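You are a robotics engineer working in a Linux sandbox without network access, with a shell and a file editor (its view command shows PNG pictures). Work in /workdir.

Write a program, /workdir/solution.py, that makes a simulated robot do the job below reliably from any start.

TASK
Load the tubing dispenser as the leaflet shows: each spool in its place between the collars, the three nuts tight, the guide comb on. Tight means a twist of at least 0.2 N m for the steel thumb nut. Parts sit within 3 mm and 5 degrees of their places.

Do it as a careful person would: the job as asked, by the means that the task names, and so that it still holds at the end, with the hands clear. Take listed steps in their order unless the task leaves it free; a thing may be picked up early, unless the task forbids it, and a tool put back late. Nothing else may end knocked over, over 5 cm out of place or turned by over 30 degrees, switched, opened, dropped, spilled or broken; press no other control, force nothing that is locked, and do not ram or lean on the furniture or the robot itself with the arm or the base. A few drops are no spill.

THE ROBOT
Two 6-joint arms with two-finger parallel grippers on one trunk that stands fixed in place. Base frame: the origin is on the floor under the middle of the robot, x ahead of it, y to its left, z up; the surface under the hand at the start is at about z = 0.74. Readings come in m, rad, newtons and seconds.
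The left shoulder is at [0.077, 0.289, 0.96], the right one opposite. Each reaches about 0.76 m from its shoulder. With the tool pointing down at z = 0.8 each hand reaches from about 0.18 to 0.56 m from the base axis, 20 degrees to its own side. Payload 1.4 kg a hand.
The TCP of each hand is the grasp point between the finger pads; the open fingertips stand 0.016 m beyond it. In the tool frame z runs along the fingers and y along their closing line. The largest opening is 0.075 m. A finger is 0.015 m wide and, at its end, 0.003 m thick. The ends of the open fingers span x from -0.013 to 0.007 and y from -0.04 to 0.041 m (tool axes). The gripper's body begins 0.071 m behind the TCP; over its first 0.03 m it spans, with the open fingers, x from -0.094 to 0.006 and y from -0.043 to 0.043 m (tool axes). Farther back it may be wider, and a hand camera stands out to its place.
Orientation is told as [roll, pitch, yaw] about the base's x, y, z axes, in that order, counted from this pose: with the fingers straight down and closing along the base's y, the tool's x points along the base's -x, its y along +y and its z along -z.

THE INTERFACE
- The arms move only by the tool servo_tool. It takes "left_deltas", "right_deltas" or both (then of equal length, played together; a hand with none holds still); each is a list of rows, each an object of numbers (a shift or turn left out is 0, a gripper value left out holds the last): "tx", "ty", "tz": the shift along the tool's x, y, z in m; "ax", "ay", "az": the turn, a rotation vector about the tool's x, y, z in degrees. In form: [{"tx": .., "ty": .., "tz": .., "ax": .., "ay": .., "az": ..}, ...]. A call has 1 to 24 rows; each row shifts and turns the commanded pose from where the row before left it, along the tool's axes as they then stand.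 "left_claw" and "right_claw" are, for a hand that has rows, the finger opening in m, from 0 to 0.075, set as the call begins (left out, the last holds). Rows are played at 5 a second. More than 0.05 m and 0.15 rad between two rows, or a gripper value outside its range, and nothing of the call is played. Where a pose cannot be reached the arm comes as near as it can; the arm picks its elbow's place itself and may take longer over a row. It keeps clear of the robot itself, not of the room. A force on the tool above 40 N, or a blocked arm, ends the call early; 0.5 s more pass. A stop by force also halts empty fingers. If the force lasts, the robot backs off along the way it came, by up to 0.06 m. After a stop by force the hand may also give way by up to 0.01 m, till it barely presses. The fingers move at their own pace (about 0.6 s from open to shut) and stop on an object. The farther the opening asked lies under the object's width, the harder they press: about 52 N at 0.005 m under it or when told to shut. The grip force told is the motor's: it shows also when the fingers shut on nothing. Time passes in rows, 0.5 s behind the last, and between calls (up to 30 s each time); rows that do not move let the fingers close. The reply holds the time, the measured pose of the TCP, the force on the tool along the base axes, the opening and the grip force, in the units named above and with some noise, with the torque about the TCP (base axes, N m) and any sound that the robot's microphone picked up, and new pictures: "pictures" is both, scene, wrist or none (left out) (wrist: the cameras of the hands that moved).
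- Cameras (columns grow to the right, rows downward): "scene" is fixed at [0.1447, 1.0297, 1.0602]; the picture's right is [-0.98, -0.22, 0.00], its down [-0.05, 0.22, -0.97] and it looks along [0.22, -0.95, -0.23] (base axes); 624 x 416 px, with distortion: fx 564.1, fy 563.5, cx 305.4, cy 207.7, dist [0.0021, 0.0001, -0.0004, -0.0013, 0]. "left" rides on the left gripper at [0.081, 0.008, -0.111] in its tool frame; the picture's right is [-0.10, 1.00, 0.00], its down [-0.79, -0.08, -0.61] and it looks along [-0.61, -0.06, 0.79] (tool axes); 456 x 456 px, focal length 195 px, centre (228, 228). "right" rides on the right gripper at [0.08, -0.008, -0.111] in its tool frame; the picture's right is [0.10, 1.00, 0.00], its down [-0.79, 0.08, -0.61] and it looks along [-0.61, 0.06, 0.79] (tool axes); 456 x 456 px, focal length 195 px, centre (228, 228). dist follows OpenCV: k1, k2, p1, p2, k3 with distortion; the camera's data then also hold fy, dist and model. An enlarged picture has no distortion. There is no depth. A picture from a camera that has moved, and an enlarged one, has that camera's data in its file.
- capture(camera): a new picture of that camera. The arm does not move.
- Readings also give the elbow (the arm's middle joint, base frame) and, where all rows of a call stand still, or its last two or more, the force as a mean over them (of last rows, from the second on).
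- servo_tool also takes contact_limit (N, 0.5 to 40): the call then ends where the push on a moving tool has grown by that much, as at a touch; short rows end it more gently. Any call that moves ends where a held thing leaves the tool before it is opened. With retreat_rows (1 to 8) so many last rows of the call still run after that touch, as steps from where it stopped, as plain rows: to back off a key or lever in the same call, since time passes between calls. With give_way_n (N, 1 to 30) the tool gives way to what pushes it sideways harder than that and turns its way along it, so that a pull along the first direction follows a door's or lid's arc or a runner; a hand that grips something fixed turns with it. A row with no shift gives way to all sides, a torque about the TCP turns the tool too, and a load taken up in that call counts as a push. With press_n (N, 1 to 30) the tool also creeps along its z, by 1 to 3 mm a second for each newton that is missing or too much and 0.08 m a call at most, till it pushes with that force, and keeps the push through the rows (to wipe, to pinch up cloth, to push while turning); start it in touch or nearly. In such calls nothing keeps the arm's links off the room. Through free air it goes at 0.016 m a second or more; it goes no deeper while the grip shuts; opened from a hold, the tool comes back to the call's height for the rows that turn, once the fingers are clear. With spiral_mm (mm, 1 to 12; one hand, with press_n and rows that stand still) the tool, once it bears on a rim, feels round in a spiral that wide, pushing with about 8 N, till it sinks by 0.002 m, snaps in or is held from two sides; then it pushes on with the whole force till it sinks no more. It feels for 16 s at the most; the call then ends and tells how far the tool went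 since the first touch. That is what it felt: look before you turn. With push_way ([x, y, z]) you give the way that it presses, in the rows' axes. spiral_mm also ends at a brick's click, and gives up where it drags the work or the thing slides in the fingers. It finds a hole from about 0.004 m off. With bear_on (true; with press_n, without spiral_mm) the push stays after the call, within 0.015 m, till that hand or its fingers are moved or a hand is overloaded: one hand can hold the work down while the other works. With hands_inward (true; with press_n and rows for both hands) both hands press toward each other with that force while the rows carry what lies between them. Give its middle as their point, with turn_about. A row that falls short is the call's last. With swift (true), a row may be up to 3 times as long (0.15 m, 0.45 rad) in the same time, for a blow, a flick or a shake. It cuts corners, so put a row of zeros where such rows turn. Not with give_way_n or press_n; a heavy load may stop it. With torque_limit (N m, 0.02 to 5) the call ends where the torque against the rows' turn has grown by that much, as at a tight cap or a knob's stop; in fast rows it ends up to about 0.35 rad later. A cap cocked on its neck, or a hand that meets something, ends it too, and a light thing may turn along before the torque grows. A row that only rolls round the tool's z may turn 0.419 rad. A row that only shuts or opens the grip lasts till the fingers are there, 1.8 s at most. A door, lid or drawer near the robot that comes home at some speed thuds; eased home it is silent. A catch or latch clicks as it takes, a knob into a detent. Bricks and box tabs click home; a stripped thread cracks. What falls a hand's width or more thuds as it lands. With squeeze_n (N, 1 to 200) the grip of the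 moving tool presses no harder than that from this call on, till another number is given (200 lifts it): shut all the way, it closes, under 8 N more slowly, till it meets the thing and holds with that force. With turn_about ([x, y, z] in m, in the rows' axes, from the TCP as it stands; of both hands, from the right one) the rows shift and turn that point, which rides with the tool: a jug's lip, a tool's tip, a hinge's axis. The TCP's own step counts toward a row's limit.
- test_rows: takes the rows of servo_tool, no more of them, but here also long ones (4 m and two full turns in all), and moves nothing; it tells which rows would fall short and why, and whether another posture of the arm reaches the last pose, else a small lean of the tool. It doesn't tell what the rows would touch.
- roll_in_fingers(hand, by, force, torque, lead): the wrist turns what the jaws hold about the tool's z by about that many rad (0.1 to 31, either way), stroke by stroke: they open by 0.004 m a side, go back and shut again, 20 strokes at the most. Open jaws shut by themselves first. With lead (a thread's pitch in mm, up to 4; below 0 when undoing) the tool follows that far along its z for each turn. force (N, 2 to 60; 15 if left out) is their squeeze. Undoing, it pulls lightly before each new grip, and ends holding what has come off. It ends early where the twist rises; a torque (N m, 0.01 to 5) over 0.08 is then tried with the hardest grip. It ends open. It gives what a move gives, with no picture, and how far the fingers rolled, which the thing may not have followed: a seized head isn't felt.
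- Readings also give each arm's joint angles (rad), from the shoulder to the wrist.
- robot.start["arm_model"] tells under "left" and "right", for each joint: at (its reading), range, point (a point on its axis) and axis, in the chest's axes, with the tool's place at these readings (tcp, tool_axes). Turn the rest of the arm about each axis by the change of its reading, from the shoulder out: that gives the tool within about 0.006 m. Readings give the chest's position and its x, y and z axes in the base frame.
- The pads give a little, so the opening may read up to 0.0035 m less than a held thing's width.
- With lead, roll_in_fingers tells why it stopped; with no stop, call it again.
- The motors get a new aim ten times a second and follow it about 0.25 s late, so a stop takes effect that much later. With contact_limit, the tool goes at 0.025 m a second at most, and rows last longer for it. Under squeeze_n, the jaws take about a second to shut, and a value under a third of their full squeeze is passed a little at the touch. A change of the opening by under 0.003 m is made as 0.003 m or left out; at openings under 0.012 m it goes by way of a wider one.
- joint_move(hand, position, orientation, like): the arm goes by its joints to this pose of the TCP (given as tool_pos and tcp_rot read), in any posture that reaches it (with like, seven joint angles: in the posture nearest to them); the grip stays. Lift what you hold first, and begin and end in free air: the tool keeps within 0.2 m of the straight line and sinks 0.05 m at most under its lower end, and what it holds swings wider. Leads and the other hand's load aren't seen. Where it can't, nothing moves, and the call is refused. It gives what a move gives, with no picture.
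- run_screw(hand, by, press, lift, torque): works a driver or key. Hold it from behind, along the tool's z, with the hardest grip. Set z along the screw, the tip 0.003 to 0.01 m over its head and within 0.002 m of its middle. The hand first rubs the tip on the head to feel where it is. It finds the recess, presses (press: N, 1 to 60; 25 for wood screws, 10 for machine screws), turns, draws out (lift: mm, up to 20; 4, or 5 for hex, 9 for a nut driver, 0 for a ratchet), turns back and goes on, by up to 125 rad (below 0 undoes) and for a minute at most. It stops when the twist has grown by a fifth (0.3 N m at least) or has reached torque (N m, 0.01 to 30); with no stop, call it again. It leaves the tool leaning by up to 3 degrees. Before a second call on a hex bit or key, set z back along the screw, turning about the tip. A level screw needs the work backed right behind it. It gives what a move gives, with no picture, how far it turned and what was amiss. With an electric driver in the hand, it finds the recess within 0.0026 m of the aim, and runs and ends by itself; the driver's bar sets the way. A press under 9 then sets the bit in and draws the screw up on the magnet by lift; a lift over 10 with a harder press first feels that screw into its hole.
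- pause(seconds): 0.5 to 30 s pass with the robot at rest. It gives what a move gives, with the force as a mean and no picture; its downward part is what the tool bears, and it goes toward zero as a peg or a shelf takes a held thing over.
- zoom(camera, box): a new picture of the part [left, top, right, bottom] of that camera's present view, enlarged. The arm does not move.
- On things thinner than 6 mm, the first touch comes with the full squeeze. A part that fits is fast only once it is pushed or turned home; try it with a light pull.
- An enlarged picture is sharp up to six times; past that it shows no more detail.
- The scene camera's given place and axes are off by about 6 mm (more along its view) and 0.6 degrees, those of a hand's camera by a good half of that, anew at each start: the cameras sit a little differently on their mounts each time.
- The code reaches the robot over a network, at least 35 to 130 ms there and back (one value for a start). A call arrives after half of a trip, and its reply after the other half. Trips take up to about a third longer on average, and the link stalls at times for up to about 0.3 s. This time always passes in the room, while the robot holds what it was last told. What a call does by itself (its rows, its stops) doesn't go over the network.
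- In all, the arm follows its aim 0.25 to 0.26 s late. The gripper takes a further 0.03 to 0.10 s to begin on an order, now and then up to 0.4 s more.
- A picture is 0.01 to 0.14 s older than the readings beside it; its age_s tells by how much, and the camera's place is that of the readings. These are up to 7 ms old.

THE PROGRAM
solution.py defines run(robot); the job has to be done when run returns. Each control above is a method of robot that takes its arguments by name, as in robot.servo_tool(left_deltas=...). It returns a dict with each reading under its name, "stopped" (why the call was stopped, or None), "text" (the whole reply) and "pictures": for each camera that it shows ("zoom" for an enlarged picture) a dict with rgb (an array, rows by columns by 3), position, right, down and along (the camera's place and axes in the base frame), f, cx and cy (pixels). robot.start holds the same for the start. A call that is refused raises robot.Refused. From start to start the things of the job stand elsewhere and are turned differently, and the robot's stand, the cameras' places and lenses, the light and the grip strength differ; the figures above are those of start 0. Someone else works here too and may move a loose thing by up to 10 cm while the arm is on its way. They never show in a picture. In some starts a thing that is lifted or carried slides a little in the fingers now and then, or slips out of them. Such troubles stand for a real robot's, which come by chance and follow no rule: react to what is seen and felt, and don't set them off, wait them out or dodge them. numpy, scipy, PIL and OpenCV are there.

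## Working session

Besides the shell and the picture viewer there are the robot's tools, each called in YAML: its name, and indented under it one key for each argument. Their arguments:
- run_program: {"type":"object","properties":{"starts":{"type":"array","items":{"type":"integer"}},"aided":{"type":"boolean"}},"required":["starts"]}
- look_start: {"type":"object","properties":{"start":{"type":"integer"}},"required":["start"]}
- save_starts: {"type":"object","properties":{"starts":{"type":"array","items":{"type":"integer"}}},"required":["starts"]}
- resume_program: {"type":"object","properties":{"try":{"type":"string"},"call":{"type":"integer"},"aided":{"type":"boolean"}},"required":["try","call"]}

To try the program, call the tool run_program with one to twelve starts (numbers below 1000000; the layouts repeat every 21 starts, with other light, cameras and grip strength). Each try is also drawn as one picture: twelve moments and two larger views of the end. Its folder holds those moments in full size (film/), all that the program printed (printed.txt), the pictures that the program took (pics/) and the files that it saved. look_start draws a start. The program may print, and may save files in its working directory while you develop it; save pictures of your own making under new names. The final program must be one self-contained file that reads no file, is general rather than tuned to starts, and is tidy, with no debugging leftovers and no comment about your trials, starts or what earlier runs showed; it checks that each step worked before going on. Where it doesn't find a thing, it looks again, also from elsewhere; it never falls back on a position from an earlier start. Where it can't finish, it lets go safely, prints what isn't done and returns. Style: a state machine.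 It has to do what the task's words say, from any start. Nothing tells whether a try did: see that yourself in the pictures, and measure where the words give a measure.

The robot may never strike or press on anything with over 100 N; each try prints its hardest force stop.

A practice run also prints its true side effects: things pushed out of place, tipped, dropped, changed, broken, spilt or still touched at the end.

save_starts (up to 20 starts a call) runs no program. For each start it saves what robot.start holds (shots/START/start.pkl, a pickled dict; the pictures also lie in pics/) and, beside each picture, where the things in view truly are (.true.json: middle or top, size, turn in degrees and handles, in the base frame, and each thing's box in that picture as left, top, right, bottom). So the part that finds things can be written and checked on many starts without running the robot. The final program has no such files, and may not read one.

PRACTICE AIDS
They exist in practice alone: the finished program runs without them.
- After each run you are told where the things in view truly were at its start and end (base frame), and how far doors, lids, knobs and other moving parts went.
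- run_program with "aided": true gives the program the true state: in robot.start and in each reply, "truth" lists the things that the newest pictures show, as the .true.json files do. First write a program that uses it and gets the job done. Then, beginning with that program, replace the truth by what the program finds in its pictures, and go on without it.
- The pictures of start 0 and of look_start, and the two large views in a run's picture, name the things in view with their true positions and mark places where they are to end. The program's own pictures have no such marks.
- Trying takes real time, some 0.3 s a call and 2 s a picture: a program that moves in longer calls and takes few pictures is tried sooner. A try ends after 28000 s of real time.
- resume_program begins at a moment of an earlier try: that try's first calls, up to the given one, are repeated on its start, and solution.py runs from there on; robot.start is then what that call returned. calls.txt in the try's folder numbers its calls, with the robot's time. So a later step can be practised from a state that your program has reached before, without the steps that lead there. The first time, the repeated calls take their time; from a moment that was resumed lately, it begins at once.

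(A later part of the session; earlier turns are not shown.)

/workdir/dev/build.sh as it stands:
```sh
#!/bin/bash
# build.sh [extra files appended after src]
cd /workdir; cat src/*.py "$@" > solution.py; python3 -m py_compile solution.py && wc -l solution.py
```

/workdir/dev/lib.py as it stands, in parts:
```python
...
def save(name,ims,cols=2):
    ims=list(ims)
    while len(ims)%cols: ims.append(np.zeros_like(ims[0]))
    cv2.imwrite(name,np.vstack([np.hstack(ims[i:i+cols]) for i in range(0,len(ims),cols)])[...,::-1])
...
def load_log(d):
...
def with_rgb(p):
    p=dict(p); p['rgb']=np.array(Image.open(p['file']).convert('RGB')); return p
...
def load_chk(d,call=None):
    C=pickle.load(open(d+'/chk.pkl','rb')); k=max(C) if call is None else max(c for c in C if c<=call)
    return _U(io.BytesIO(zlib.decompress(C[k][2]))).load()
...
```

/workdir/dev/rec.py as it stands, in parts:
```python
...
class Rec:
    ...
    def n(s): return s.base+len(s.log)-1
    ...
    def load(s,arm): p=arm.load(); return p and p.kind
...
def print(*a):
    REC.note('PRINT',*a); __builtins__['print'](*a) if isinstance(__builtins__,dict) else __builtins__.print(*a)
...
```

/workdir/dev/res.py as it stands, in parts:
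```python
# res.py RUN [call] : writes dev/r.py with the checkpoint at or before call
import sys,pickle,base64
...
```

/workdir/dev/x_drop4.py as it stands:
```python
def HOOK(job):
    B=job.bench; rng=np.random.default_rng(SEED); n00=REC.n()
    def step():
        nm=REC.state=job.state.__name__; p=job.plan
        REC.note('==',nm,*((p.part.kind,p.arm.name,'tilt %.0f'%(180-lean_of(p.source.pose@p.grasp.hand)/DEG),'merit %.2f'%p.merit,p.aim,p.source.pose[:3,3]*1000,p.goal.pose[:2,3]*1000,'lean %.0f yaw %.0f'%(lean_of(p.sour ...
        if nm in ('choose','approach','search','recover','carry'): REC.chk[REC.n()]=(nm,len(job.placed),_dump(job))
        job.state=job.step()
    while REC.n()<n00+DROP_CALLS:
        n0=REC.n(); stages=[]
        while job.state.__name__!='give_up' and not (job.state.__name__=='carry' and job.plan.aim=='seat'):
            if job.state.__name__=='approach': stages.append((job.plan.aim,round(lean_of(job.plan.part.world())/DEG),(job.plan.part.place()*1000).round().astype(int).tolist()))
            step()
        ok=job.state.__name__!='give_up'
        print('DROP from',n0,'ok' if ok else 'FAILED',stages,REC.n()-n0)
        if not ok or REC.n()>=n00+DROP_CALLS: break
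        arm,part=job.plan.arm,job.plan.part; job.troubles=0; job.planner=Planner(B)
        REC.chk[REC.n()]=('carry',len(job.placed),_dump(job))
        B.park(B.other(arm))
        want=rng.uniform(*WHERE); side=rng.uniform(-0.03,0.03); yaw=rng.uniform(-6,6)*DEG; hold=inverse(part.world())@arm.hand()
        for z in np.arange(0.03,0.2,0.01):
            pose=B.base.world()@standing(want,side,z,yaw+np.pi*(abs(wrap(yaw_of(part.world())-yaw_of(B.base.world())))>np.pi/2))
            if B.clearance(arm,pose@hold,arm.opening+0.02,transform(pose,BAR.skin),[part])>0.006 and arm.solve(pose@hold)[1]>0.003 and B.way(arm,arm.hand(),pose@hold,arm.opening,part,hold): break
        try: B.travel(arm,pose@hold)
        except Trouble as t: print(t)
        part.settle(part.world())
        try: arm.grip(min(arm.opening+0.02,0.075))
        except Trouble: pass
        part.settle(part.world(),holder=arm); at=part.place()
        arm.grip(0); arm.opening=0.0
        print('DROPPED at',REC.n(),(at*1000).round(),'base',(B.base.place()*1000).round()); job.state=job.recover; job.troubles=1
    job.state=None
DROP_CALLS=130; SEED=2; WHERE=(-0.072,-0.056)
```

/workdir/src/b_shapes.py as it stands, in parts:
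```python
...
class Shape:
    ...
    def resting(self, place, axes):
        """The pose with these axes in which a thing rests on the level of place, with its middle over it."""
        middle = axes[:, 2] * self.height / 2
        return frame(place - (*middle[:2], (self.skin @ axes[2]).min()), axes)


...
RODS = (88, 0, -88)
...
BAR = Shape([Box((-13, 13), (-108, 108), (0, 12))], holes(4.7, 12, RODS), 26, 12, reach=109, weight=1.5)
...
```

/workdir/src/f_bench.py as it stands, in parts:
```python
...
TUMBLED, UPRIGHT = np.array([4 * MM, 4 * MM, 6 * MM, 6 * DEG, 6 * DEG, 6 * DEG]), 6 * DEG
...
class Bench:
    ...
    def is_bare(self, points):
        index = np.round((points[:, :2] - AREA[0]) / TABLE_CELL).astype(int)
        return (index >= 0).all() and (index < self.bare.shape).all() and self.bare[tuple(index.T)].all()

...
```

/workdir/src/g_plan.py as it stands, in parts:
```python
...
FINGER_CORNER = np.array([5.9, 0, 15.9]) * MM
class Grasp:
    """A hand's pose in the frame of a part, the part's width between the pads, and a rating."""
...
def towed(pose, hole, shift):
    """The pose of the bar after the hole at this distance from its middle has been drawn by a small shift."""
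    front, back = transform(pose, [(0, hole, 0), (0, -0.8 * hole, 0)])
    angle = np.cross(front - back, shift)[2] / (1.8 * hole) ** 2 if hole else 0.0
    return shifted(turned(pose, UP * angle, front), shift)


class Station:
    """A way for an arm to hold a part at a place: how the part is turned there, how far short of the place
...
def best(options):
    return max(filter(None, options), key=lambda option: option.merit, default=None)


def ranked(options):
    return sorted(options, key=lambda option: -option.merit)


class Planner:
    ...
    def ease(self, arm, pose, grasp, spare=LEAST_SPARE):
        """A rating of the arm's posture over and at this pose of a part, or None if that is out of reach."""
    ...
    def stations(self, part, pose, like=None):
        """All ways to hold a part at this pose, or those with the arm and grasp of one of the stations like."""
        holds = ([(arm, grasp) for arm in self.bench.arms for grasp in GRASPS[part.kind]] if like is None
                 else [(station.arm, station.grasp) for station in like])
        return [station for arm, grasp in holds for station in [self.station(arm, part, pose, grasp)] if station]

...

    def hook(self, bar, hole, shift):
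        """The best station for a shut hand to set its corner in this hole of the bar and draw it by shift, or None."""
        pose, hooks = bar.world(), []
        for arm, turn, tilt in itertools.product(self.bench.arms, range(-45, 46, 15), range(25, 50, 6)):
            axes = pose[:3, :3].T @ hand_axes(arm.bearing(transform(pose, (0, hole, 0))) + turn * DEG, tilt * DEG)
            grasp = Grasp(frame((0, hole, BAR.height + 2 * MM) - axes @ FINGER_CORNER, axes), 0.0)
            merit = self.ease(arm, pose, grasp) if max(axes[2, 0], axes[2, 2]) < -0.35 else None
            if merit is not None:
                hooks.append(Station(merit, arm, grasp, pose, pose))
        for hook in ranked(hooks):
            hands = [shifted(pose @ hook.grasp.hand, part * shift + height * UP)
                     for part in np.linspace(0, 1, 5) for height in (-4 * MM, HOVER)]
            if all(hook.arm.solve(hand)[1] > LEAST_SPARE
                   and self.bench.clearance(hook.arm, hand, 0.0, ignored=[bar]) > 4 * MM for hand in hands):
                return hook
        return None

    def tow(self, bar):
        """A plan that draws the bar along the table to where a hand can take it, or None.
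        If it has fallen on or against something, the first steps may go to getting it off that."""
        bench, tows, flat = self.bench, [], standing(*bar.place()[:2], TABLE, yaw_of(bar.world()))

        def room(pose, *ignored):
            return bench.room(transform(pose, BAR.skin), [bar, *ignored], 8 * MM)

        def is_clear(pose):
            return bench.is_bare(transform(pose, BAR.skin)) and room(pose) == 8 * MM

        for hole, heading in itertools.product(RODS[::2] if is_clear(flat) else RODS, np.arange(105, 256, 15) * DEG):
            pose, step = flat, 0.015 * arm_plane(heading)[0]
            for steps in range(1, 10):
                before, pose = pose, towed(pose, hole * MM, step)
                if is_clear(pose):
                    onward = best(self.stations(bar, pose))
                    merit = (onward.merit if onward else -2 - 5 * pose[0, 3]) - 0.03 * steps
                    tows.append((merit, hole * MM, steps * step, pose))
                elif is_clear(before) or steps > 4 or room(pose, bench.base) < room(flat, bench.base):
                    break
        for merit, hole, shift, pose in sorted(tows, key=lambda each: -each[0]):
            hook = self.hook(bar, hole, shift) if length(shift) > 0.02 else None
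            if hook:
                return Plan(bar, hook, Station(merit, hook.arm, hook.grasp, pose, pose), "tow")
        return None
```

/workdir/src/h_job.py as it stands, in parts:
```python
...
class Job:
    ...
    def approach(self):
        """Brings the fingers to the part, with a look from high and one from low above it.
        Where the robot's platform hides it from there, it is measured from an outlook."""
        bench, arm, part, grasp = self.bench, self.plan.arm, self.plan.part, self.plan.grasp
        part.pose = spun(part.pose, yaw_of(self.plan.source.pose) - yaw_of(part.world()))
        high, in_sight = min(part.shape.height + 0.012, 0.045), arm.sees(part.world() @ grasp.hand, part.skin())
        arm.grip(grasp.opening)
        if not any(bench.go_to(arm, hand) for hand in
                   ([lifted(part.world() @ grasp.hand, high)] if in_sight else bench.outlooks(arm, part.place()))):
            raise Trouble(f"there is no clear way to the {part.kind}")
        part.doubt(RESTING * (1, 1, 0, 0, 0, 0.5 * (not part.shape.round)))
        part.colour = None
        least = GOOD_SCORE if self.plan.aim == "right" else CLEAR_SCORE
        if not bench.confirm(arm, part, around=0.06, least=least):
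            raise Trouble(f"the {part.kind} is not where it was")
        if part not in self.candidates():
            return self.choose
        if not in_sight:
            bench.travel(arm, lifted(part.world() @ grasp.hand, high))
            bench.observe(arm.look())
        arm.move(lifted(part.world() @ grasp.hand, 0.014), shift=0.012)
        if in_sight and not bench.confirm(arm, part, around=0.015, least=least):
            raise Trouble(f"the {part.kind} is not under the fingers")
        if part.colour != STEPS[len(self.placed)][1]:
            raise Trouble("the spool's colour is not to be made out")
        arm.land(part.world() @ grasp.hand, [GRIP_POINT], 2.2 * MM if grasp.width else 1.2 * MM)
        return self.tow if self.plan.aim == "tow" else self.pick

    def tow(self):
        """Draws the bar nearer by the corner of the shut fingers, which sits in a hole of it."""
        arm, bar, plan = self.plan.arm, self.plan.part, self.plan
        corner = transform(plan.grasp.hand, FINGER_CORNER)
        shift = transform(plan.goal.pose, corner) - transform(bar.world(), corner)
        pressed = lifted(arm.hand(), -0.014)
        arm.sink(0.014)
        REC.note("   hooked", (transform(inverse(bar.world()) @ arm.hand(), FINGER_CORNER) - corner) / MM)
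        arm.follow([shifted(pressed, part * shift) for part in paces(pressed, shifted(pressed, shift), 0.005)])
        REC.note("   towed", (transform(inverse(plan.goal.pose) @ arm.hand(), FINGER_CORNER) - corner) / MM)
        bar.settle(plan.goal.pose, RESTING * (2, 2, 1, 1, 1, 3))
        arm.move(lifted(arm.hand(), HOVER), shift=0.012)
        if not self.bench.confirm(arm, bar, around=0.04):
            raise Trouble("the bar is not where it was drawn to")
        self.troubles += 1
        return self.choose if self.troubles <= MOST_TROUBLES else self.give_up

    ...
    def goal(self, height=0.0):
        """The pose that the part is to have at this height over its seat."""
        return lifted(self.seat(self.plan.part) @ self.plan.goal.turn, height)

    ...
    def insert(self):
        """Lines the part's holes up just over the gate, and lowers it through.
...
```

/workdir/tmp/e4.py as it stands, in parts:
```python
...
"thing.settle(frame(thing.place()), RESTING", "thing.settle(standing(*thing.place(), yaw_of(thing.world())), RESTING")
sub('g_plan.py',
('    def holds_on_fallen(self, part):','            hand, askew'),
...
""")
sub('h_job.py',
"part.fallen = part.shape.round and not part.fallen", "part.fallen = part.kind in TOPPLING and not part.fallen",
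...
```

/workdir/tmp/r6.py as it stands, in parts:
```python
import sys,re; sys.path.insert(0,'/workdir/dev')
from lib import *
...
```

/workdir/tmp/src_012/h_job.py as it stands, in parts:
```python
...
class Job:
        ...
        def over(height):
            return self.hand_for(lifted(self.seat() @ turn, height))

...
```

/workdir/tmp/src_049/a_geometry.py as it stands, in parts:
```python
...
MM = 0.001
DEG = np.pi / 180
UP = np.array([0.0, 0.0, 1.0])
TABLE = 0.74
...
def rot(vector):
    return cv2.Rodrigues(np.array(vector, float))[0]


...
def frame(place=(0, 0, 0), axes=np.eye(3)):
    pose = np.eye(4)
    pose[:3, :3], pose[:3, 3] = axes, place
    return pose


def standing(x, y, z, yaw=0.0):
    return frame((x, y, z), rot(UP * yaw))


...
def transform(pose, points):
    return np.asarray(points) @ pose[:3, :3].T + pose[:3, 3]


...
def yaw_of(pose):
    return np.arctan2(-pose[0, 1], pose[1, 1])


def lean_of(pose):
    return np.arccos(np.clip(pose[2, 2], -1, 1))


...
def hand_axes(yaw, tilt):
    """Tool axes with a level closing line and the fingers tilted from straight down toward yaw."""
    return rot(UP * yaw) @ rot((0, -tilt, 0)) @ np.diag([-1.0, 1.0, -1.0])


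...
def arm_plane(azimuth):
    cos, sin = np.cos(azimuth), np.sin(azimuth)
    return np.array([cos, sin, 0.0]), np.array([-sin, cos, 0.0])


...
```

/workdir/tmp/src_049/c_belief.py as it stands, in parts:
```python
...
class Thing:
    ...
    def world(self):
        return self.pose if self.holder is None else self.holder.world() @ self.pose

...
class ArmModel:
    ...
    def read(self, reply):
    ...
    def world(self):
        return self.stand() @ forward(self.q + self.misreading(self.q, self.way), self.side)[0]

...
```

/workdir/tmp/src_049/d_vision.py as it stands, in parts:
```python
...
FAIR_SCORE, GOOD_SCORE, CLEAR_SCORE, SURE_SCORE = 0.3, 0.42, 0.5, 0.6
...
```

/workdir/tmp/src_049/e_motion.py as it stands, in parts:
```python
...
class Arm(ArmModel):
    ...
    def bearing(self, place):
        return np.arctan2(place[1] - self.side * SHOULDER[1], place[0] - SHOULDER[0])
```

View /workdir/runs/051_start116/film.png

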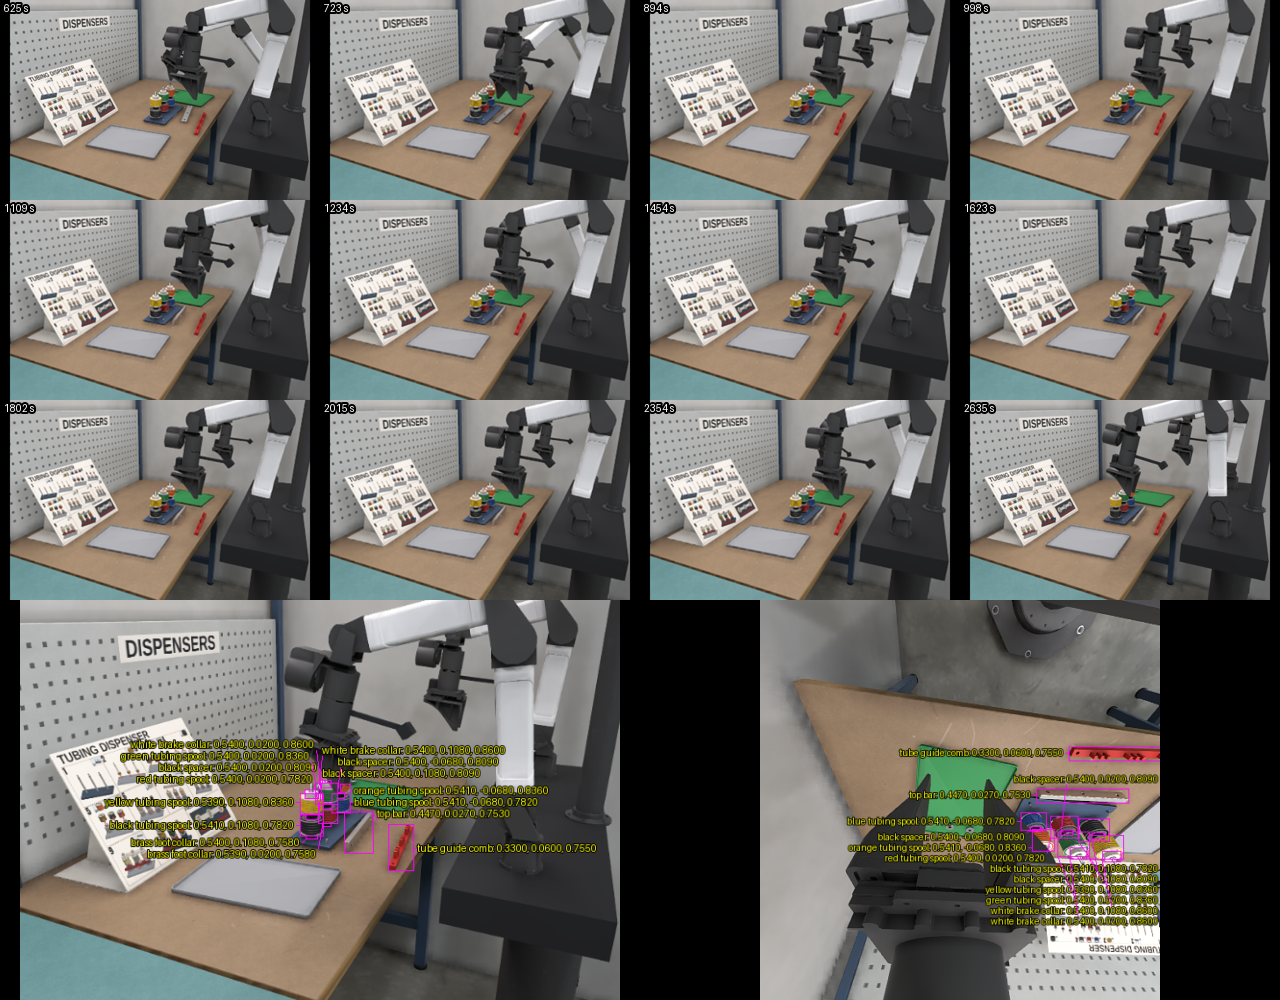

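```bash
cd /workdir && python3 - <<'E'
import sys; sys.path.insert(0,'/workdir/dev'); from ed import sub
sub('g_plan.py',
('    def hook(self, bar, hole, shift):','        for hook in ranked(hooks):'),
'''    def hook(self, bar, hole, shift):
        """The best station for a shut hand to set its corner in this hole of the bar and draw it by shift, or None.
        On a bar that lies on its side, the corner is set on the narrow face, and so tips it over."""
        pose, hooks = bar.world(), []
        face = np.array([np.sign(pose[2, 0]), 0, 0]) if abs(pose[2, 0]) > pose[2, 2] else UP
        point = (0, hole, BAR.height / 2) + face * (np.array([BAR.width, 0, BAR.height]) / 2 + 2 * MM)
        for arm, turn, tilt in itertools.product(self.bench.arms, range(-45, 46, 15), range(25, 50, 6)):
            axes = pose[:3, :3].T @ hand_axes(arm.bearing(transform(pose, point)) + turn * DEG, tilt * DEG)
            grasp = Grasp(frame(point - axes @ FINGER_CORNER, axes), 0.0)
            merit = self.ease(arm, pose, grasp) if face @ axes[:, 0] < -0.35 else None
            if merit is not None:
                hooks.append(Station(merit, arm, grasp, pose, pose))
''',
('    def tow(self, bar):','        for merit, hole, shift, pose in sorted(tows'),
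'''    def tow(self, bar):
        """A plan that draws the bar along the table to where a hand can take it, or None. The first steps may go to
        getting it off what it has fallen on. If it leans, it is drawn crosswise, and best by its middle."""
        bench, tows, leans = self.bench, [], lean_of(bar.world()) > UPRIGHT
        flat = standing(*transform(bar.world(), UP * BAR.height / 2)[:2], TABLE, yaw_of(bar.world()))
        steps = [0.015 * arm_plane(heading)[0] for heading in np.arange(105, 256, 15) * DEG]

        def room(pose, *ignored):
            return bench.room(transform(pose, BAR.skin), [bar, *ignored], 8 * MM)

        def is_clear(pose):
            return bench.is_bare(transform(pose, BAR.skin)) and room(pose) >= 8 * MM

        for hole, step in itertools.product(np.array(RODS) * MM, steps):
            if leans and abs(step @ flat[:3, 0]) < 0.012:
                continue
            pose = flat
            for count in range(1, 10):
                before, pose = pose, towed(pose, hole, step)
                if is_clear(pose):
                    onward = best(self.stations(bar, pose))
                    merit = (onward.merit if onward else -2 - 5 * pose[0, 3]) - 0.03 * count - (bool(hole) == leans)
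                    tows.append((merit, hole, count * step, pose))
                elif is_clear(before) or count > 4 or room(pose, bench.base) < room(flat, bench.base):
                    break
''')
sub('h_job.py',
'least = GOOD_SCORE if self.plan.aim == "right" else CLEAR_SCORE','least = GOOD_SCORE if part.fallen else CLEAR_SCORE',
'shift = transform(plan.goal.pose, corner) - transform(bar.world(), corner)','shift = transform(plan.goal.pose, (0, corner[1], BAR.height + 2 * MM)) - transform(bar.world(), corner)',
'"""Draws the bar nearer by the corner of the shut fingers, which sits in a hole of it."""','"""Draws the bar nearer by the corner of the shut fingers, which is pressed on it."""')
E
grep -n "_SCORE *[,=].*=\|^GOOD_SCORE" src/*.py | head -3; sed -n '/    def tow(self):/,/    def pick/p' src/h_job.py
cat > tmp/t_tow.py <<'E'
import sys; sys.path.insert(0,'/workdir/dev')
exec(open('/workdir/dev/lib.py').read())
class R:
    def note(s,*a): pass
REC=R()
job=load_chk('/workdir/runs/051_start116',496); B=job.bench
bar=[p for p in B.parts if p.kind=='bar'][0]; bar.known=True
def show(name):
    t=time.time(); p=Planner(B).tow(bar)
    print(name,'%.1fs'%(time.time()-t), p and (p.arm.name,'hole %.0f'%(transform(p.grasp.hand,FINGER_CORNER)[1]*1000),'tilt %.0f'%(180-lean_of(bar.world()@p.grasp.hand)/DEG),(p.goal.pose[:2,3]*1000).round(),'merit %.2f %.2f'%(p.source.merit,p.goal.merit)))
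show('side')
base=B.base.world()
for name,x,lv,roll in (('lean32',-0.076,0,-32),('lean42',-0.076,0,-42),('lean55',-0.075,0,-55),('onplate',-0.055,0.012,0),('adjacent',-0.080,0,0),('side adj',-0.073,0,90)):
    bar.pose=base@BAR.resting(np.array([x,0.01,lv]),rot((0,roll*DEG,0))); show(name)
E
python3 tmp/t_tow.py
```

```text
src/d_vision.py:3:FAIR_SCORE, GOOD_SCORE, CLEAR_SCORE, SURE_SCORE = 0.3, 0.42, 0.5, 0.6
src/f_bench.py:60:    def confirm(self, arm, thing, around=0.0, also=(), least=CLEAR_SCORE, guesses=()):
    def tow(self):
        """Draws the bar nearer by the corner of the shut fingers, which is pressed on it."""
        arm, bar, plan = self.plan.arm, self.plan.part, self.plan
        corner = transform(plan.grasp.hand, FINGER_CORNER)
        shift = transform(plan.goal.pose, (0, corner[1], BAR.height + 2 * MM)) - transform(bar.world(), corner)
        pressed = lifted(arm.hand(), -0.014)
        arm.sink(0.014)
        REC.note("   hooked", (transform(inverse(bar.world()) @ arm.hand(), FINGER_CORNER) - corner) / MM)
        arm.follow([shifted(pressed, part * shift) for part in paces(pressed, shifted(pressed, shift), 0.005)])
        REC.note("   towed", (transform(inverse(plan.goal.pose) @ arm.hand(), FINGER_CORNER) - corner) / MM)
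        bar.settle(plan.goal.pose, RESTING * (2, 2, 1, 1, 1, 3))
        arm.move(lifted(arm.hand(), HOVER), shift=0.012)
        if not self.bench.confirm(arm, bar, around=0.04):
            raise Trouble("the bar is not where it was drawn to")
        self.troubles += 1
        return self.choose if self.troubles <= MOST_TROUBLES else self.give_up

    def pick(self):
side 117.5s ('left', 'hole 0', 'tilt 49', array([422.,  -3.]), 'merit 0.99 0.70')
lean32 57.1s ('right', 'hole 0', 'tilt 49', array([440.,  30.]), 'merit 0.99 0.71')
lean42 56.8s ('right', 'hole 0', 'tilt 49', array([440.,  30.]), 'merit 0.82 0.71')
lean55 58.0s ('left', 'hole 0', 'tilt 43', array([441.,  30.]), 'merit 0.99 0.71')
onplate 86.8s ('left', 'hole 0', 'tilt 43', array([448.,  37.]), 'merit 0.99 -0.32')
adjacent 111.0s ('left', 'hole 0', 'tilt 43', array([440.,  36.]), 'merit 0.99 -0.29')
side adj 64.8s ('left', 'hole 0', 'tilt 49', array([443.,  29.]), 'merit 0.99 0.71')
```

```bash
cd /workdir && python3 - <<'E'
import sys; sys.path.insert(0,'/workdir/dev'); from ed import sub
sub('g_plan.py',
'''        for hole, step in itertools.product(np.array(RODS) * MM, steps):
''','''        for hole, step in itertools.product(np.array(RODS if leans or not is_clear(flat) else RODS[::2]) * MM, steps):
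''','- 0.03 * count - (bool(hole) == leans)','- 0.03 * count - leans * bool(hole)')
import pickle,base64
A=pickle.load(open('runs/051_start116/chk.pkl','rb')); B=pickle.load(open('runs/047_start116/chk.pkl','rb'))
k=min(c for c,v in B.items() if v[0]=='choose'); print(k,B[k][:2])
open('dev/r.py','w').write('RES_A=(478,%r)\nRES_B=(%d,%r)\n'%(base64.b64encode(A[478][2]).decode(),k,base64.b64encode(B[k][2]).decode()))
s=open('dev/x_drop4.py').read()
s=s.replace("n00=REC.n()\n","n00=REC.n(); low=not job.placed; t0=_time.time()\n    if low: job.placed=[B.platform]*15\n    wants=[-0.072,-0.056,-0.076] if low else []\n",1)
s=s.replace("while job.state.__name__!='give_up' and not","while _time.time()-t0<LIMIT and job.state.__name__!='give_up' and not")
s=s.replace("ok=job.state.__name__!='give_up'","ok=job.state.__name__=='carry'")
s=s.replace("if not ok or REC.n()>=n00+DROP_CALLS: break","if not ok or not wants or _time.time()-t0>LIMIT-300: break")
s=s.replace("want=rng.uniform(*WHERE); side=rng.uniform(-0.03,0.03); yaw=rng.uniform(-6,6)*DEG","want=wants.pop(0); side=rng.uniform(-0.002,0.002); yaw=rng.uniform(-1,1)*DEG")
s=s.replace("np.arange(0.03,0.2,0.01)","np.arange(0.022,0.2,0.005)").replace(">0.006 and",">0.003 and")
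s=s.replace("DROP_CALLS=130;","MOST_TROUBLES=4; LIMIT=1200; DROP_CALLS=400;")
s+='''
_run=run
def run(robot):
    global RESUME,LIMIT
    RESUME,LIMIT=(RES_A,700) if robot.start['clock']>300 else (RES_B,1200)
    _run(robot)
'''
open('dev/x_drop5.py','w').write(s)
E
dev/build.sh dev/rec.py dev/r.py dev/x_drop5.py; grep -c clock runs/051_start116/notes.txt; python3 -c "
import pickle; l,_=pickle.load(open('/workdir/runs/051_start116/log.pkl','rb')); print(list(l[0][2].keys()))"
```

```text
392 ('choose', 15)
2358 solution.py
0
['stopped', 'text', 'clock', 'left_tool_pos', 'left_tcp_rot', 'left_force', 'left_moment', 'left_opening', 'left_grip_force', 'left_joint angles', 'left_elbow', 'right_tool_pos', 'right_tcp_rot', 'right_force', 'right_moment', 'right_opening', 'right_grip_force', 'right_joint angles', 'right_elbow', 'chest position', 'chest axes', '3.68 times; it has an f, cx and cy of its own', 'pictures']
```

```bash
cd /workdir && python3 - <<'E'
import pickle,base64,glob
for d in sorted(glob.glob('runs/04[3-8]*')):
    try: C=pickle.load(open(d+'/chk.pkl','rb'))
    except Exception: continue
    k=[c for c,v in C.items() if v[:2]==('choose',0)]
    if k:
        L=[l.strip()[:110] for l in open(d+'/notes.txt') if 'approach' in l and ' bar ' in l]
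        print(d[5:],k[0],L[:2])
E
```

```text
(no output)
```

```bash
cd /workdir && python3 - <<'E'
import pickle,base64,glob
for d in sorted(glob.glob('runs/04[0-8]*')):
    try: C=pickle.load(open(d+'/chk.pkl','rb'))
    except Exception: continue
    k=min(C); print(d[5:],k,C[k][:2],len(C),end=' | ')
E
echo; sed -n 1,40p runs/047_start116/calls.txt | awk '{printf "%s:%s ",$1,$4}'; tail -12 runs/047_start116/solution.py | cut -c1-160
```

```text
040_start100 447 ('recover', 16) 26 | 041_start1 21 ('search', 0) 29 | 041_start10 21 ('search', 0) 15 | 041_start3 21 ('search', 0) 17 | 041_start4 21 ('search', 0) 15 | 041_start5 21 ('search', 0) 23 | 041_start6 21 ('search', 0) 20 | 041_start8 21 ('search', 0) 17 | 041_start9 21 ('search', 0) 23 | 042_start1 21 ('search', 0) 18 | 042_start11 21 ('search', 0) 27 | 042_start13 21 ('search', 0) 19 | 042_start15 21 ('search', 0) 16 | 042_start18 21 ('search', 0) 35 | 042_start2 21 ('search', 0) 28 | 042_start7 21 ('search', 0) 28 | 042_start8 21 ('search', 0) 32 | 043_start101 21 ('approach', 0) 62 | 043_start102 21 ('approach', 0) 41 | 043_start103 21 ('approach', 0) 67 | 043_start105 21 ('approach', 0) 71 | 043_start106 21 ('approach', 0) 64 | 043_start107 21 ('approach', 0) 65 | 043_start108 21 ('approach', 0) 64 | 043_start109 21 ('approach', 0) 64 | 043_start110 21 ('approach', 0) 62 | 043_start111 21 ('approach', 0) 74 | 043_start112 21 ('approach', 0) 67 | 043_start113 21 ('approach', 0) 64 | 044_start102 442 ('recover', 16) 5 | 045_start1 21 ('search', 0) 3 | 045_start11 21 ('search', 0) 3 | 045_start2 21 ('search', 0) 3 | 045_start3 21 ('search', 0) 3 | 045_start4 21 ('search', 0) 11 | 045_start6 21 ('search', 0) 3 | 045_start8 21 ('search', 0) 1 | 045_start9 21 ('search', 0) 3 | 046_start1 21 ('search', 0) 20 | 046_start11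 21 ('search', 0) 19 | 046_start2 21 ('search', 0) 11 | 046_start3 21 ('search', 0) 12 | 046_start8 21 ('search', 0) 15 | 046_start9 21 ('search', 0) 5 | 047_start114 21 ('approach', 0) 71 | 047_start115 21 ('approach', 0) 73 | 047_start116 53 ('approach', 0) 65 | 047_start117 21 ('approach', 0) 32 | 047_start118 21 ('approach', 0) 64 | 047_start119 34 ('approach', 0) 70 | 047_start120 23 ('approach', 0) 69 | 047_start121 21 ('approach', 0) 67 | 047_start122 21 ('approach', 0) 67 | 047_start123 21 ('approach', 0) 61 | 047_start124 21 ('approach', 0) 70 | 047_start126 21 ('approach', 0) 65 | 048_start122 317 ('carry', 15) 2 | 
1:servo_tool 2:servo_tool 3:capture 4:servo_tool 5:capture 6:servo_tool 7:capture 8:servo_tool 9:capture 10:servo_tool 11:capture 12:servo_tool 13:capture 14:servo_tool 15:capture 16:servo_tool 17:capture 18:servo_tool 19:capture 20:servo_tool 21:capture 22:servo_tool 23:capture 24:servo_tool 25:capture 26:servo_tool 27:capture 28:servo_tool 29:servo_tool 30:capture 31:servo_tool 32:capture 33:servo_tool 34:capture 35:servo_tool 36:servo_tool 37:capture 38:servo_tool 39:capture 40:servo_tool         REC.job=job
        if HOOK: HOOK(job)
        while job.state is not None and not STOP(job):
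            nm=REC.state=job.state.__name__; p=job.plan
            REC.note('==',nm,len(job.placed),*((p.part.kind,p.arm.name,'tilt %.0f'%(180-lean_of(p.grasp.hand)/DEG),'merit %.2f'%p.merit,p.aim,(p.goal.pose[:2,3]
            if nm in ('choose','tighten','carry','start_nut','recover','gauge_nut','approach'): REC.chk[REC.n()]=(nm,len(job.placed),_dump(job))
            job.state=job.step() if hasattr(job,'step') else job.state()
        if job.state is not None: REC.chk[REC.n()]=(job.state.__name__,len(job.placed),_dump(job))
    except Exception: print(_tb.format_exc()[-700:])
    _pk.dump((REC.log,REC.notes),open('log.pkl','wb')); _pk.dump((REC.base,REC.fits),open('fits.pkl','wb')); _pk.dump(REC.chk,open('chk.pkl','wb')); open('notes
    print('placed',len(job.placed) if job else 0,'tight',len(job.tight),'calls',REC.n(),'real %.0f s'%(_time.time()-t0))
MOST_TROUBLES=5
```

```bash
cd /workdir && python3 - <<'E'
import pickle,base64
A=pickle.load(open('runs/051_start116/chk.pkl','rb')); B=pickle.load(open('runs/047_start116/chk.pkl','rb'))
open('dev/r.py','w').write('RES_A=(478,%r)\nRES_B=(53,%r)\n'%(base64.b64encode(A[478][2]).decode(),base64.b64encode(B[53][2]).decode()))
s=open('dev/x_drop5.py').read()
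s=s.replace("if low: job.placed=[B.platform]*15","if low: job.placed=[B.platform]*15; job.plan=None; job.state=job.choose")
open('dev/x_drop5.py','w').write(s)
E
dev/build.sh dev/rec.py dev/r.py dev/x_drop5.py
```

```text
2358 solution.py
```

resume_program:
  try: "051_start116"
  call: 478

```text
start 116: the program ran to its end; ended at 1127 s after 128 calls; force stops 0; side effects: none; picture: runs/052_start116/film.png
truly, at the start (base frame, m): brass foot collar middle [0.437, -0.207, 0.75], turned -96.0 degrees; brass foot collar middle [0.431, -0.269, 0.75], turned -96.0 degrees; brass foot collar middle [0.425, -0.331, 0.75], turned -96.0 degrees; black tubing spool middle [0.541, 0.392, 0.762], turned -15.0 degrees; red tubing spool middle [0.46, 0.297, 0.762], turned -175.0 degrees; blue tubing spool middle [0.629, 0.399, 0.762], turned 25.0 degrees; black spacer middle [0.499, -0.213, 0.753], turned -96.0 degrees; black spacer middle [0.493, -0.275, 0.753], turned -96.0 degrees; black spacer middle [0.487, -0.337, 0.753], turned -96.0 degrees; yellow tubing spool middle [0.636, 0.311, 0.762], turned -95.0 degrees; green tubing spool middle [0.453, 0.385, 0.762], turned -55.0 degrees; orange tubing spool middle [0.548, 0.304, 0.762], turned -135.0 degrees; white brake collar middle [0.561, -0.219, 0.75], turned -96.0 degrees; white brake collar middle [0.555, -0.281, 0.75], turned -96.0 degrees; white brake collar middle [0.548, -0.343, 0.75], turned -96.0 degrees; top bar middle [0.425, -0.023, 0.746], turned -80.0 degrees
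truly, at the end (base frame, m): brass foot collar middle [0.54, 0.108, 0.758], turned -64.0 degrees; brass foot collar middle [0.539, 0.02, 0.758], turned -74.0 degrees; brass foot collar middle [0.54, -0.068, 0.758], turned -65.0 degrees; black tubing spool middle [0.541, 0.108, 0.782], turned -48.0 degrees; red tubing spool middle [0.54, 0.02, 0.782], turned 155.0 degrees; blue tubing spool middle [0.541, -0.068, 0.782], turned 5.0 degrees; black spacer middle [0.54, 0.108, 0.809], turned -67.0 degrees; black spacer middle [0.54, 0.02, 0.809], turned -65.0 degrees; black spacer middle [0.54, -0.068, 0.809], turned -64.0 degrees; yellow tubing spool middle [0.539, 0.108, 0.836], turned -122.0 degrees; green tubing spool middle [0.54, 0.02, 0.836], turned -97.0 degrees; orange tubing spool middle [0.541, -0.068, 0.836], turned -173.0 degrees; white brake collar middle [0.54, 0.108, 0.86], turned -65.0 degrees; white brake collar middle [0.54, 0.02, 0.86], turned -64.0 degrees; white brake collar middle [0.54, -0.068, 0.86], turned -64.0 degrees; top bar middle [0.445, 0.026, 0.753], turned -86.0 degrees
Trouble in tow, with 15 parts on: the bar is not where it was drawn to.
Trouble in tow, with 15 parts on: the bar is not where it was drawn to.
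DROP from 478 FAILED [('tow', 90, [442, 12, 753]), ('tow', 91, [440, 9, 753])] 128
placed 15 tight 0 calls 606 real 638 s
```

resume_program:
  try: "047_start116"
  call: 53

```text
start 116: the program ran to its end; ended at 708 s after 264 calls; force stops 0; side effects: none; picture: runs/053_start116/film.png
truly, at the start (base frame, m): brass foot collar middle [0.437, -0.207, 0.75], turned -96.0 degrees; brass foot collar middle [0.431, -0.269, 0.75], turned -96.0 degrees; brass foot collar middle [0.425, -0.331, 0.75], turned -96.0 degrees; black tubing spool middle [0.541, 0.392, 0.762], turned -15.0 degrees; red tubing spool middle [0.46, 0.297, 0.762], turned -175.0 degrees; blue tubing spool middle [0.629, 0.399, 0.762], turned 25.0 degrees; black spacer middle [0.499, -0.213, 0.753], turned -96.0 degrees; black spacer middle [0.493, -0.275, 0.753], turned -96.0 degrees; black spacer middle [0.487, -0.337, 0.753], turned -96.0 degrees; yellow tubing spool middle [0.636, 0.311, 0.762], turned -95.0 degrees; green tubing spool middle [0.453, 0.385, 0.762], turned -55.0 degrees; orange tubing spool middle [0.548, 0.304, 0.762], turned -135.0 degrees; white brake collar middle [0.561, -0.219, 0.75], turned -96.0 degrees; white brake collar middle [0.555, -0.281, 0.75], turned -96.0 degrees; white brake collar middle [0.548, -0.343, 0.75], turned -96.0 degrees; top bar middle [0.425, -0.023, 0.746], turned -80.0 degrees
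truly, at the end (base frame, m): brass foot collar middle [0.437, -0.207, 0.75], turned -96.0 degrees; brass foot collar middle [0.431, -0.269, 0.75], turned -96.0 degrees; brass foot collar middle [0.425, -0.331, 0.75], turned -96.0 degrees; black tubing spool middle [0.541, 0.392, 0.762], turned -15.0 degrees; red tubing spool middle [0.46, 0.297, 0.762], turned -175.0 degrees; blue tubing spool middle [0.629, 0.399, 0.762], turned 25.0 degrees; black spacer middle [0.499, -0.213, 0.753], turned -96.0 degrees; black spacer middle [0.493, -0.275, 0.753], turned -96.0 degrees; black spacer middle [0.487, -0.337, 0.753], turned -96.0 degrees; yellow tubing spool middle [0.636, 0.311, 0.762], turned -95.0 degrees; green tubing spool middle [0.453, 0.385, 0.762], turned -55.0 degrees; orange tubing spool middle [0.548, 0.304, 0.762], turned -135.0 degrees; white brake collar middle [0.561, -0.219, 0.75], turned -96.0 degrees; white brake collar middle [0.555, -0.281, 0.75], turned -96.0 degrees; white brake collar middle [0.548, -0.343, 0.75], turned -96.0 degrees; top bar middle [0.455, 0.033, 0.746], turned -90.0 degrees
DROP from 53 ok [('seat', 0, [425, -36, 740])] 28
DROPPED at 84 [469.   4. 761.] base [541.   5. 740.]
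Trouble in approach, with 15 parts on: the bar is not where it was.
DROP from 84 ok [('tow', 32, [466, 4, 747]), ('seat', 1, [420, 73, 740])] 65
DROPPED at 152 [484.   9. 800.] base [541.   5. 740.]
DROP from 152 ok [('seat', 4, [487, 10, 757])] 39
DROPPED at 194 [462.   8. 761.] base [542.   5. 740.]
Trouble in choose, with 15 parts on: no bar is to be found.
DROP from 194 FAILED [('tow', 0, [458, 7, 740])] 123
placed 15 tight 0 calls 317 real 1265 s
```

```bash
cd /workdir; cp tmp/final_049.py solution.py; grep -v "   way\|   fit\|lie 0.[34]" runs/052_start116/notes.txt | cut -c1-140 | head -44; echo ------; awk '/DROPPED at 84/{f=1} f' runs/053_start116/notes.txt | grep -v "   way\|lie 0.3" | grep -v "fit bar 0.[0-3]\|fit base" | awk '!/ lie /{print; n=0; next} n++<2' | cut -c1-140 | head -120
```

```text
[478] == choose
[478] == choose_righting
[496] == approach bar left tilt 49 merit 0.90 tow [442.4  11.5 752.6] [422.4  -3.2] lean 90 yaw 3 at 5
[499]    confirm bar [73.1]
[501]    confirm bar [70.8]
[502]    land [-0.3 -0.2] high [-0.3]
[502] == tow
[503]    hooked [ 3.7 -4.7  7.1]
[504]    towed [40.2 -6.  22.3]
[506]    confirm bar [11.8 39. ]
[506] PRINT Trouble in tow, with 15 parts on: the bar is not where it was drawn to.
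[506] == recover
[507] == search
[570]    lie 0.57 [447.7   7.7 751.8] [99.9  3.7  2.6]
[575]    lie 0.65 [446.6   9.1 752. ] [99.9  4.1  1.5]
[575]    lie 0.64 [447.8   7.7 751.9] [99.9  3.9  1.4]
[575] == choose
[575] == choose_righting
[593] == approach bar right tilt 25 merit 0.90 tow [439.7   9.  752.5] [419.7  -5.7] lean 91 yaw 3 at -1
[597]    confirm bar [83.3]
[599]    confirm bar [83.3]
[600]    land [1.4 0.9] high [-0.5]
[602]    land [-0.2 -0.5] high [-0.5]
[602] == tow
[603]    hooked [1.1 2.6 4.4]
[604]    towed [43.8 17.1 20. ]
[606]    confirm bar [35.2 32.4]
[606] PRINT Trouble in tow, with 15 parts on: the bar is not where it was drawn to.
[606] PRINT DROP from 478 FAILED [('tow', 90, [442, 12, 753]), ('tow', 91, [440, 9, 753])] 128
------
[84] PRINT DROPPED at 84 [469.   4. 761.] base [541.   5. 740.]
[84] == recover
[85] == search
[88]    fit bar 0.81/141 | 
[88]    lie 0.51 [464.7   4.2 751.1] [-32.9   0.4  94.4]
[88]    fit bar 0.81/141 | 
[88]    lie 0.47 [462.9   5.6 750.9] [-27.6   0.1  96.1]
[88]    fit bar 0.84/184 | 
[88]    lie 0.53 [463.2   5.7 750.9] [-35.2   0.2  93.6]
[88]    fit bar 0.89/185 | 
[88]    lie 0.61 [463.9   5.6 751.5] [-48.6   0.6  87.4]
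[88]    fit bar 0.57/179 | 
[88]    lie 0.50 [462.3   5.7 750.9] [-22.8   0.9  97.4]
[88]    fit bar 0.88/185 | 
[88]    lie 0.60 [464.4   5.6 751.4] [-49.4   0.6  87. ]
[88]    fit bar 0.71/134 | 
[88]    fit bar 0.77/171 | 
[89]    fit bar 0.43/228 | 
[89]    fit bar 0.42/228 | 
[89]    fit bar 0.43/228 | 
[93]    fit bar 0.81/166 | 
[93]    lie 0.71 [465.    4.7 751.8] [-49.3   1.5  87. ]
[93]    fit bar 0.81/166 | 
[93]    lie 0.71 [464.    4.6 751.8] [-53.2   1.5  84.7]
[93]    fit bar 0.81/166 | 
[93]    lie 0.67 [463.9   4.6 751.8] [-53.3   1.5  84.6]
[93]    fit bar 0.84/214 | 
[93]    lie 0.68 [463.3   4.5 751.5] [-44.8   1.2  89.4]
[93]    fit bar 0.82/166 | 
[93]    lie 0.71 [463.3   4.5 751.7] [-48.5   1.4  87.5]
[93]    fit bar 0.82/166 | 
[93]    lie 0.71 [463.9   4.5 751.8] [-52.2   1.4  85.3]
[93]    fit bar 0.42/214 | 
[93]    fit bar 0.85/214 | 
[93]    lie 0.69 [464.5   4.5 752. ] [-56.7   1.6  82.3]
[93]    fit bar 0.71/138 | 
[93]    lie 0.59 [472.    5.  750.3] [82.2 -1.8 56.9]
[93]    fit bar 0.40/214 | 
[93] == choose
[93] == choose_righting
[110] == approach bar right tilt 49 merit 0.90 tow [466.1   4.5 747. ] [437.   19.5] lean 32 yaw -1 at -5
[114]    confirm bar [15.2 25.9]
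[114] PRINT Trouble in approach, with 15 parts on: the bar is not where it was.
[114] == recover
[115] == search
[118]    fit bar 0.77/223 | 
[118]    lie 0.52 [421.6  73.5 743.6] [-14.9  -1.1  98.9]
[118]    fit bar 0.78/224 | 
[118]    lie 0.53 [421.6  73.4 743.7] [-14.9  -1.1  98.9]
[118]    fit bar 0.86/222 | 
[118]    lie 0.80 [421.2  72.9 745.2] [ -0.5  -0.3 100. ]
[118]    fit bar 0.87/221 | 
[118]    lie 0.80 [420.3  72.9 745.3] [  0.5  -0.3 100. ]
[118]    fit bar 0.71/180 | 
[118]    fit bar 0.87/221 | 
[118]    lie 0.80 [419.9  72.9 745.3] [  1.1  -0.3 100. ]
[118]    fit bar 0.75/215 | 
[119]    fit bar 0.40/228 | 
[120]    fit bar 0.52/157 | 
[120]    fit bar 0.55/158 | 
[120]    fit bar 0.77/185 | 
[120]    fit bar 0.59/165 | 
[120]    fit bar 0.80/172 | 
[120]    fit bar 0.54/167 | 
[120]    fit bar 0.49/149 | 
[123]    fit bar 0.87/210 | 
[123]    lie 0.81 [420.9  72.8 745.4] [ -0.9  -0.3 100. ]
[123]    fit bar 0.87/210 | 
[123]    lie 0.83 [420.7  72.8 745.4] [ -0.8  -0.3 100. ]
[123]    fit bar 0.87/210 | 
[123]    lie 0.83 [420.8  72.7 745.4] [ -0.9  -0.3 100. ]
[123]    fit bar 0.89/210 | 
[123]    lie 0.86 [420.8  72.7 745.5] [ -0.8  -0.2 100. ]
[123]    fit bar 0.95/166 | 
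[123]    lie 0.85 [421.2  72.7 745.5] [ -0.7  -0.2 100. ]
[123]    fit bar 0.89/210 | 
[123]    lie 0.86 [420.3  72.7 745.5] [ -0.1  -0.2 100. ]
[123]    fit bar 0.56/214 | 
[123]    lie 0.42 [423.4  72.6 746.1] [-60.3   2.8  79.7]
[123]    fit bar 0.85/209 | 
[123]    lie 0.80 [419.9  72.8 745.6] [  1.1  -0.1 100. ]
[123] == choose
[123] == choose_righting
[123] == choose
[140] == approach bar left tilt 48 merit -0.35 seat [420.8  72.7 739.5] [541.    5.1] lean 0 yaw 177 at -8
[143]    fit bar 0.87/156 | 
[143]    confirm bar [86.9]
[145]    fit bar 0.85/170 | brass 0.37/112 nut 0.19/25 nut 0.19/54
[145]    confirm bar [85.3]
[146]    land [ 0.5 -0.1] high [0.]
[146] == pick
[149]    fit bar 0.74/170 | brass 0.20/15 space 0.39/145 white 0.38/155 nut 0.27/28
[149]    confirm bar [74.]
[149]    slid 1 [1.2 0.4]
[149] PRINT DROP from 84 ok [('tow', 32, [466, 4, 747]), ('seat', 1, [420, 73, 740])] 65
[152] PRINT DROPPED at 152 [484.   9. 800.] base [541.   5. 740.]
[152] == recover
[154] == search
[157]    fit bar 0.84/214 | 
[157]    lie 0.67 [488.6   9.9 763.2] [-1.2 -4.8 99.9]
[157]    fit bar 0.83/214 | 
[157]    lie 0.67 [489.    9.9 763.1] [-1.6 -4.7 99.9]
[157]    fit bar 0.74/171 | 
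[157]    fit bar 0.44/122 | 
[157]    fit bar 0.71/57 | 
[157]    fit bar 0.40/76 | 
[161]    fit bar 0.47/192 | 
[161]    fit bar 0.86/192 | 
[161]    lie 0.64 [485.6   8.8 763.4] [-0.2 -5.3 99.9]
[161]    fit bar 0.86/192 | 
[161]    lie 0.64 [485.7   8.8 763.4] [-0.2 -5.3 99.9]
[161]    fit bar 1.00/20 | 
[161]    fit bar 0.72/183 | 
[161]    lie 0.48 [487.4   1.7 760.9] [-2.4 -4.5 99.9]
[161]    fit bar 0.47/98 | 
[161]    fit bar 0.43/120 | 
[161]    fit bar 0.46/172 | 
[161]    fit bar 0.44/116 | 
[161] == choose
[161] == choose_righting
```

```bash
cd /workdir && awk '/DROPPED at 194/{f=1} f' runs/053_start116/notes.txt | grep -v "   way\|lie 0.[34]\|   fit" | awk '!/ lie /{print; n=0; next} n++<2' | cut -c1-140 | head -50; echo; awk '/== approach bar right tilt 49/{f=1} /Trouble in approach/{if(f)exit} f' runs/053_start116/notes.txt | cut -c1-200 | head; python3 - <<'E'
import sys; sys.path.insert(0,'/workdir/dev')
exec(open('/workdir/dev/lib.py').read())
log,_=load_log('/workdir/runs/053_start116')
ims=[]
for i,(n,kw,r) in enumerate(log):
    c=i+53
    if 92<=c<=114 and isinstance(r,dict):
        for k,p in r.get('pictures',{}).items():
            if p['file']:
                im=cv2.resize(with_rgb(p)['rgb'],(300,300)); cv2.putText(im,'%d %s'%(c,k),(5,20),0,0.6,(255,0,0),2); ims.append(im)
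save('/workdir/tmp/m53.png',ims[-12:],4)
E
```

```text
[194] PRINT DROPPED at 194 [462.   8. 761.] base [542.   5. 740.]
[194] == recover
[195] == search
[235]    lie 0.50 [458.5   7.5 743.8] [-4.2 -1.9 99.9]
[235]    lie 0.51 [458.2   8.1 745.3] [-6.8 -8.5 99.4]
[269] == choose
[269] PRINT Trouble in choose, with 15 parts on: no bar is to be found.
[269] == recover
[270] == search
[272] == choose
[289] == approach bar right tilt 31 merit 0.91 tow [457.9   7.4 739.9] [436.6  28.6] lean 0 yaw -1 at -2
[293]    confirm bar [74.7]
[295]    confirm bar [74.4]
[296]    land [ 0.3 -0.4] high [-1.3]
[296] == tow
[297]    hooked [ 3.2  3.3 -3.1]
[298]    towed [12.6  2.2 -0.8]
[300]    confirm bar [73.7]
[300] == choose
[317] PRINT DROP from 194 FAILED [('tow', 0, [458, 7, 740])] 123

[110] == approach bar right tilt 49 merit 0.90 tow [466.1   4.5 747. ] [437.   19.5] lean 32 yaw -1 at -5
[111]    way (0, 1) 0.02
[112]    way (0, 1) 0.02
[114]    fit bar 0.15/214 | 
[114]    fit bar 0.29/213 | spool 0.12/237
[114]    confirm bar [15.2 25.9]
```

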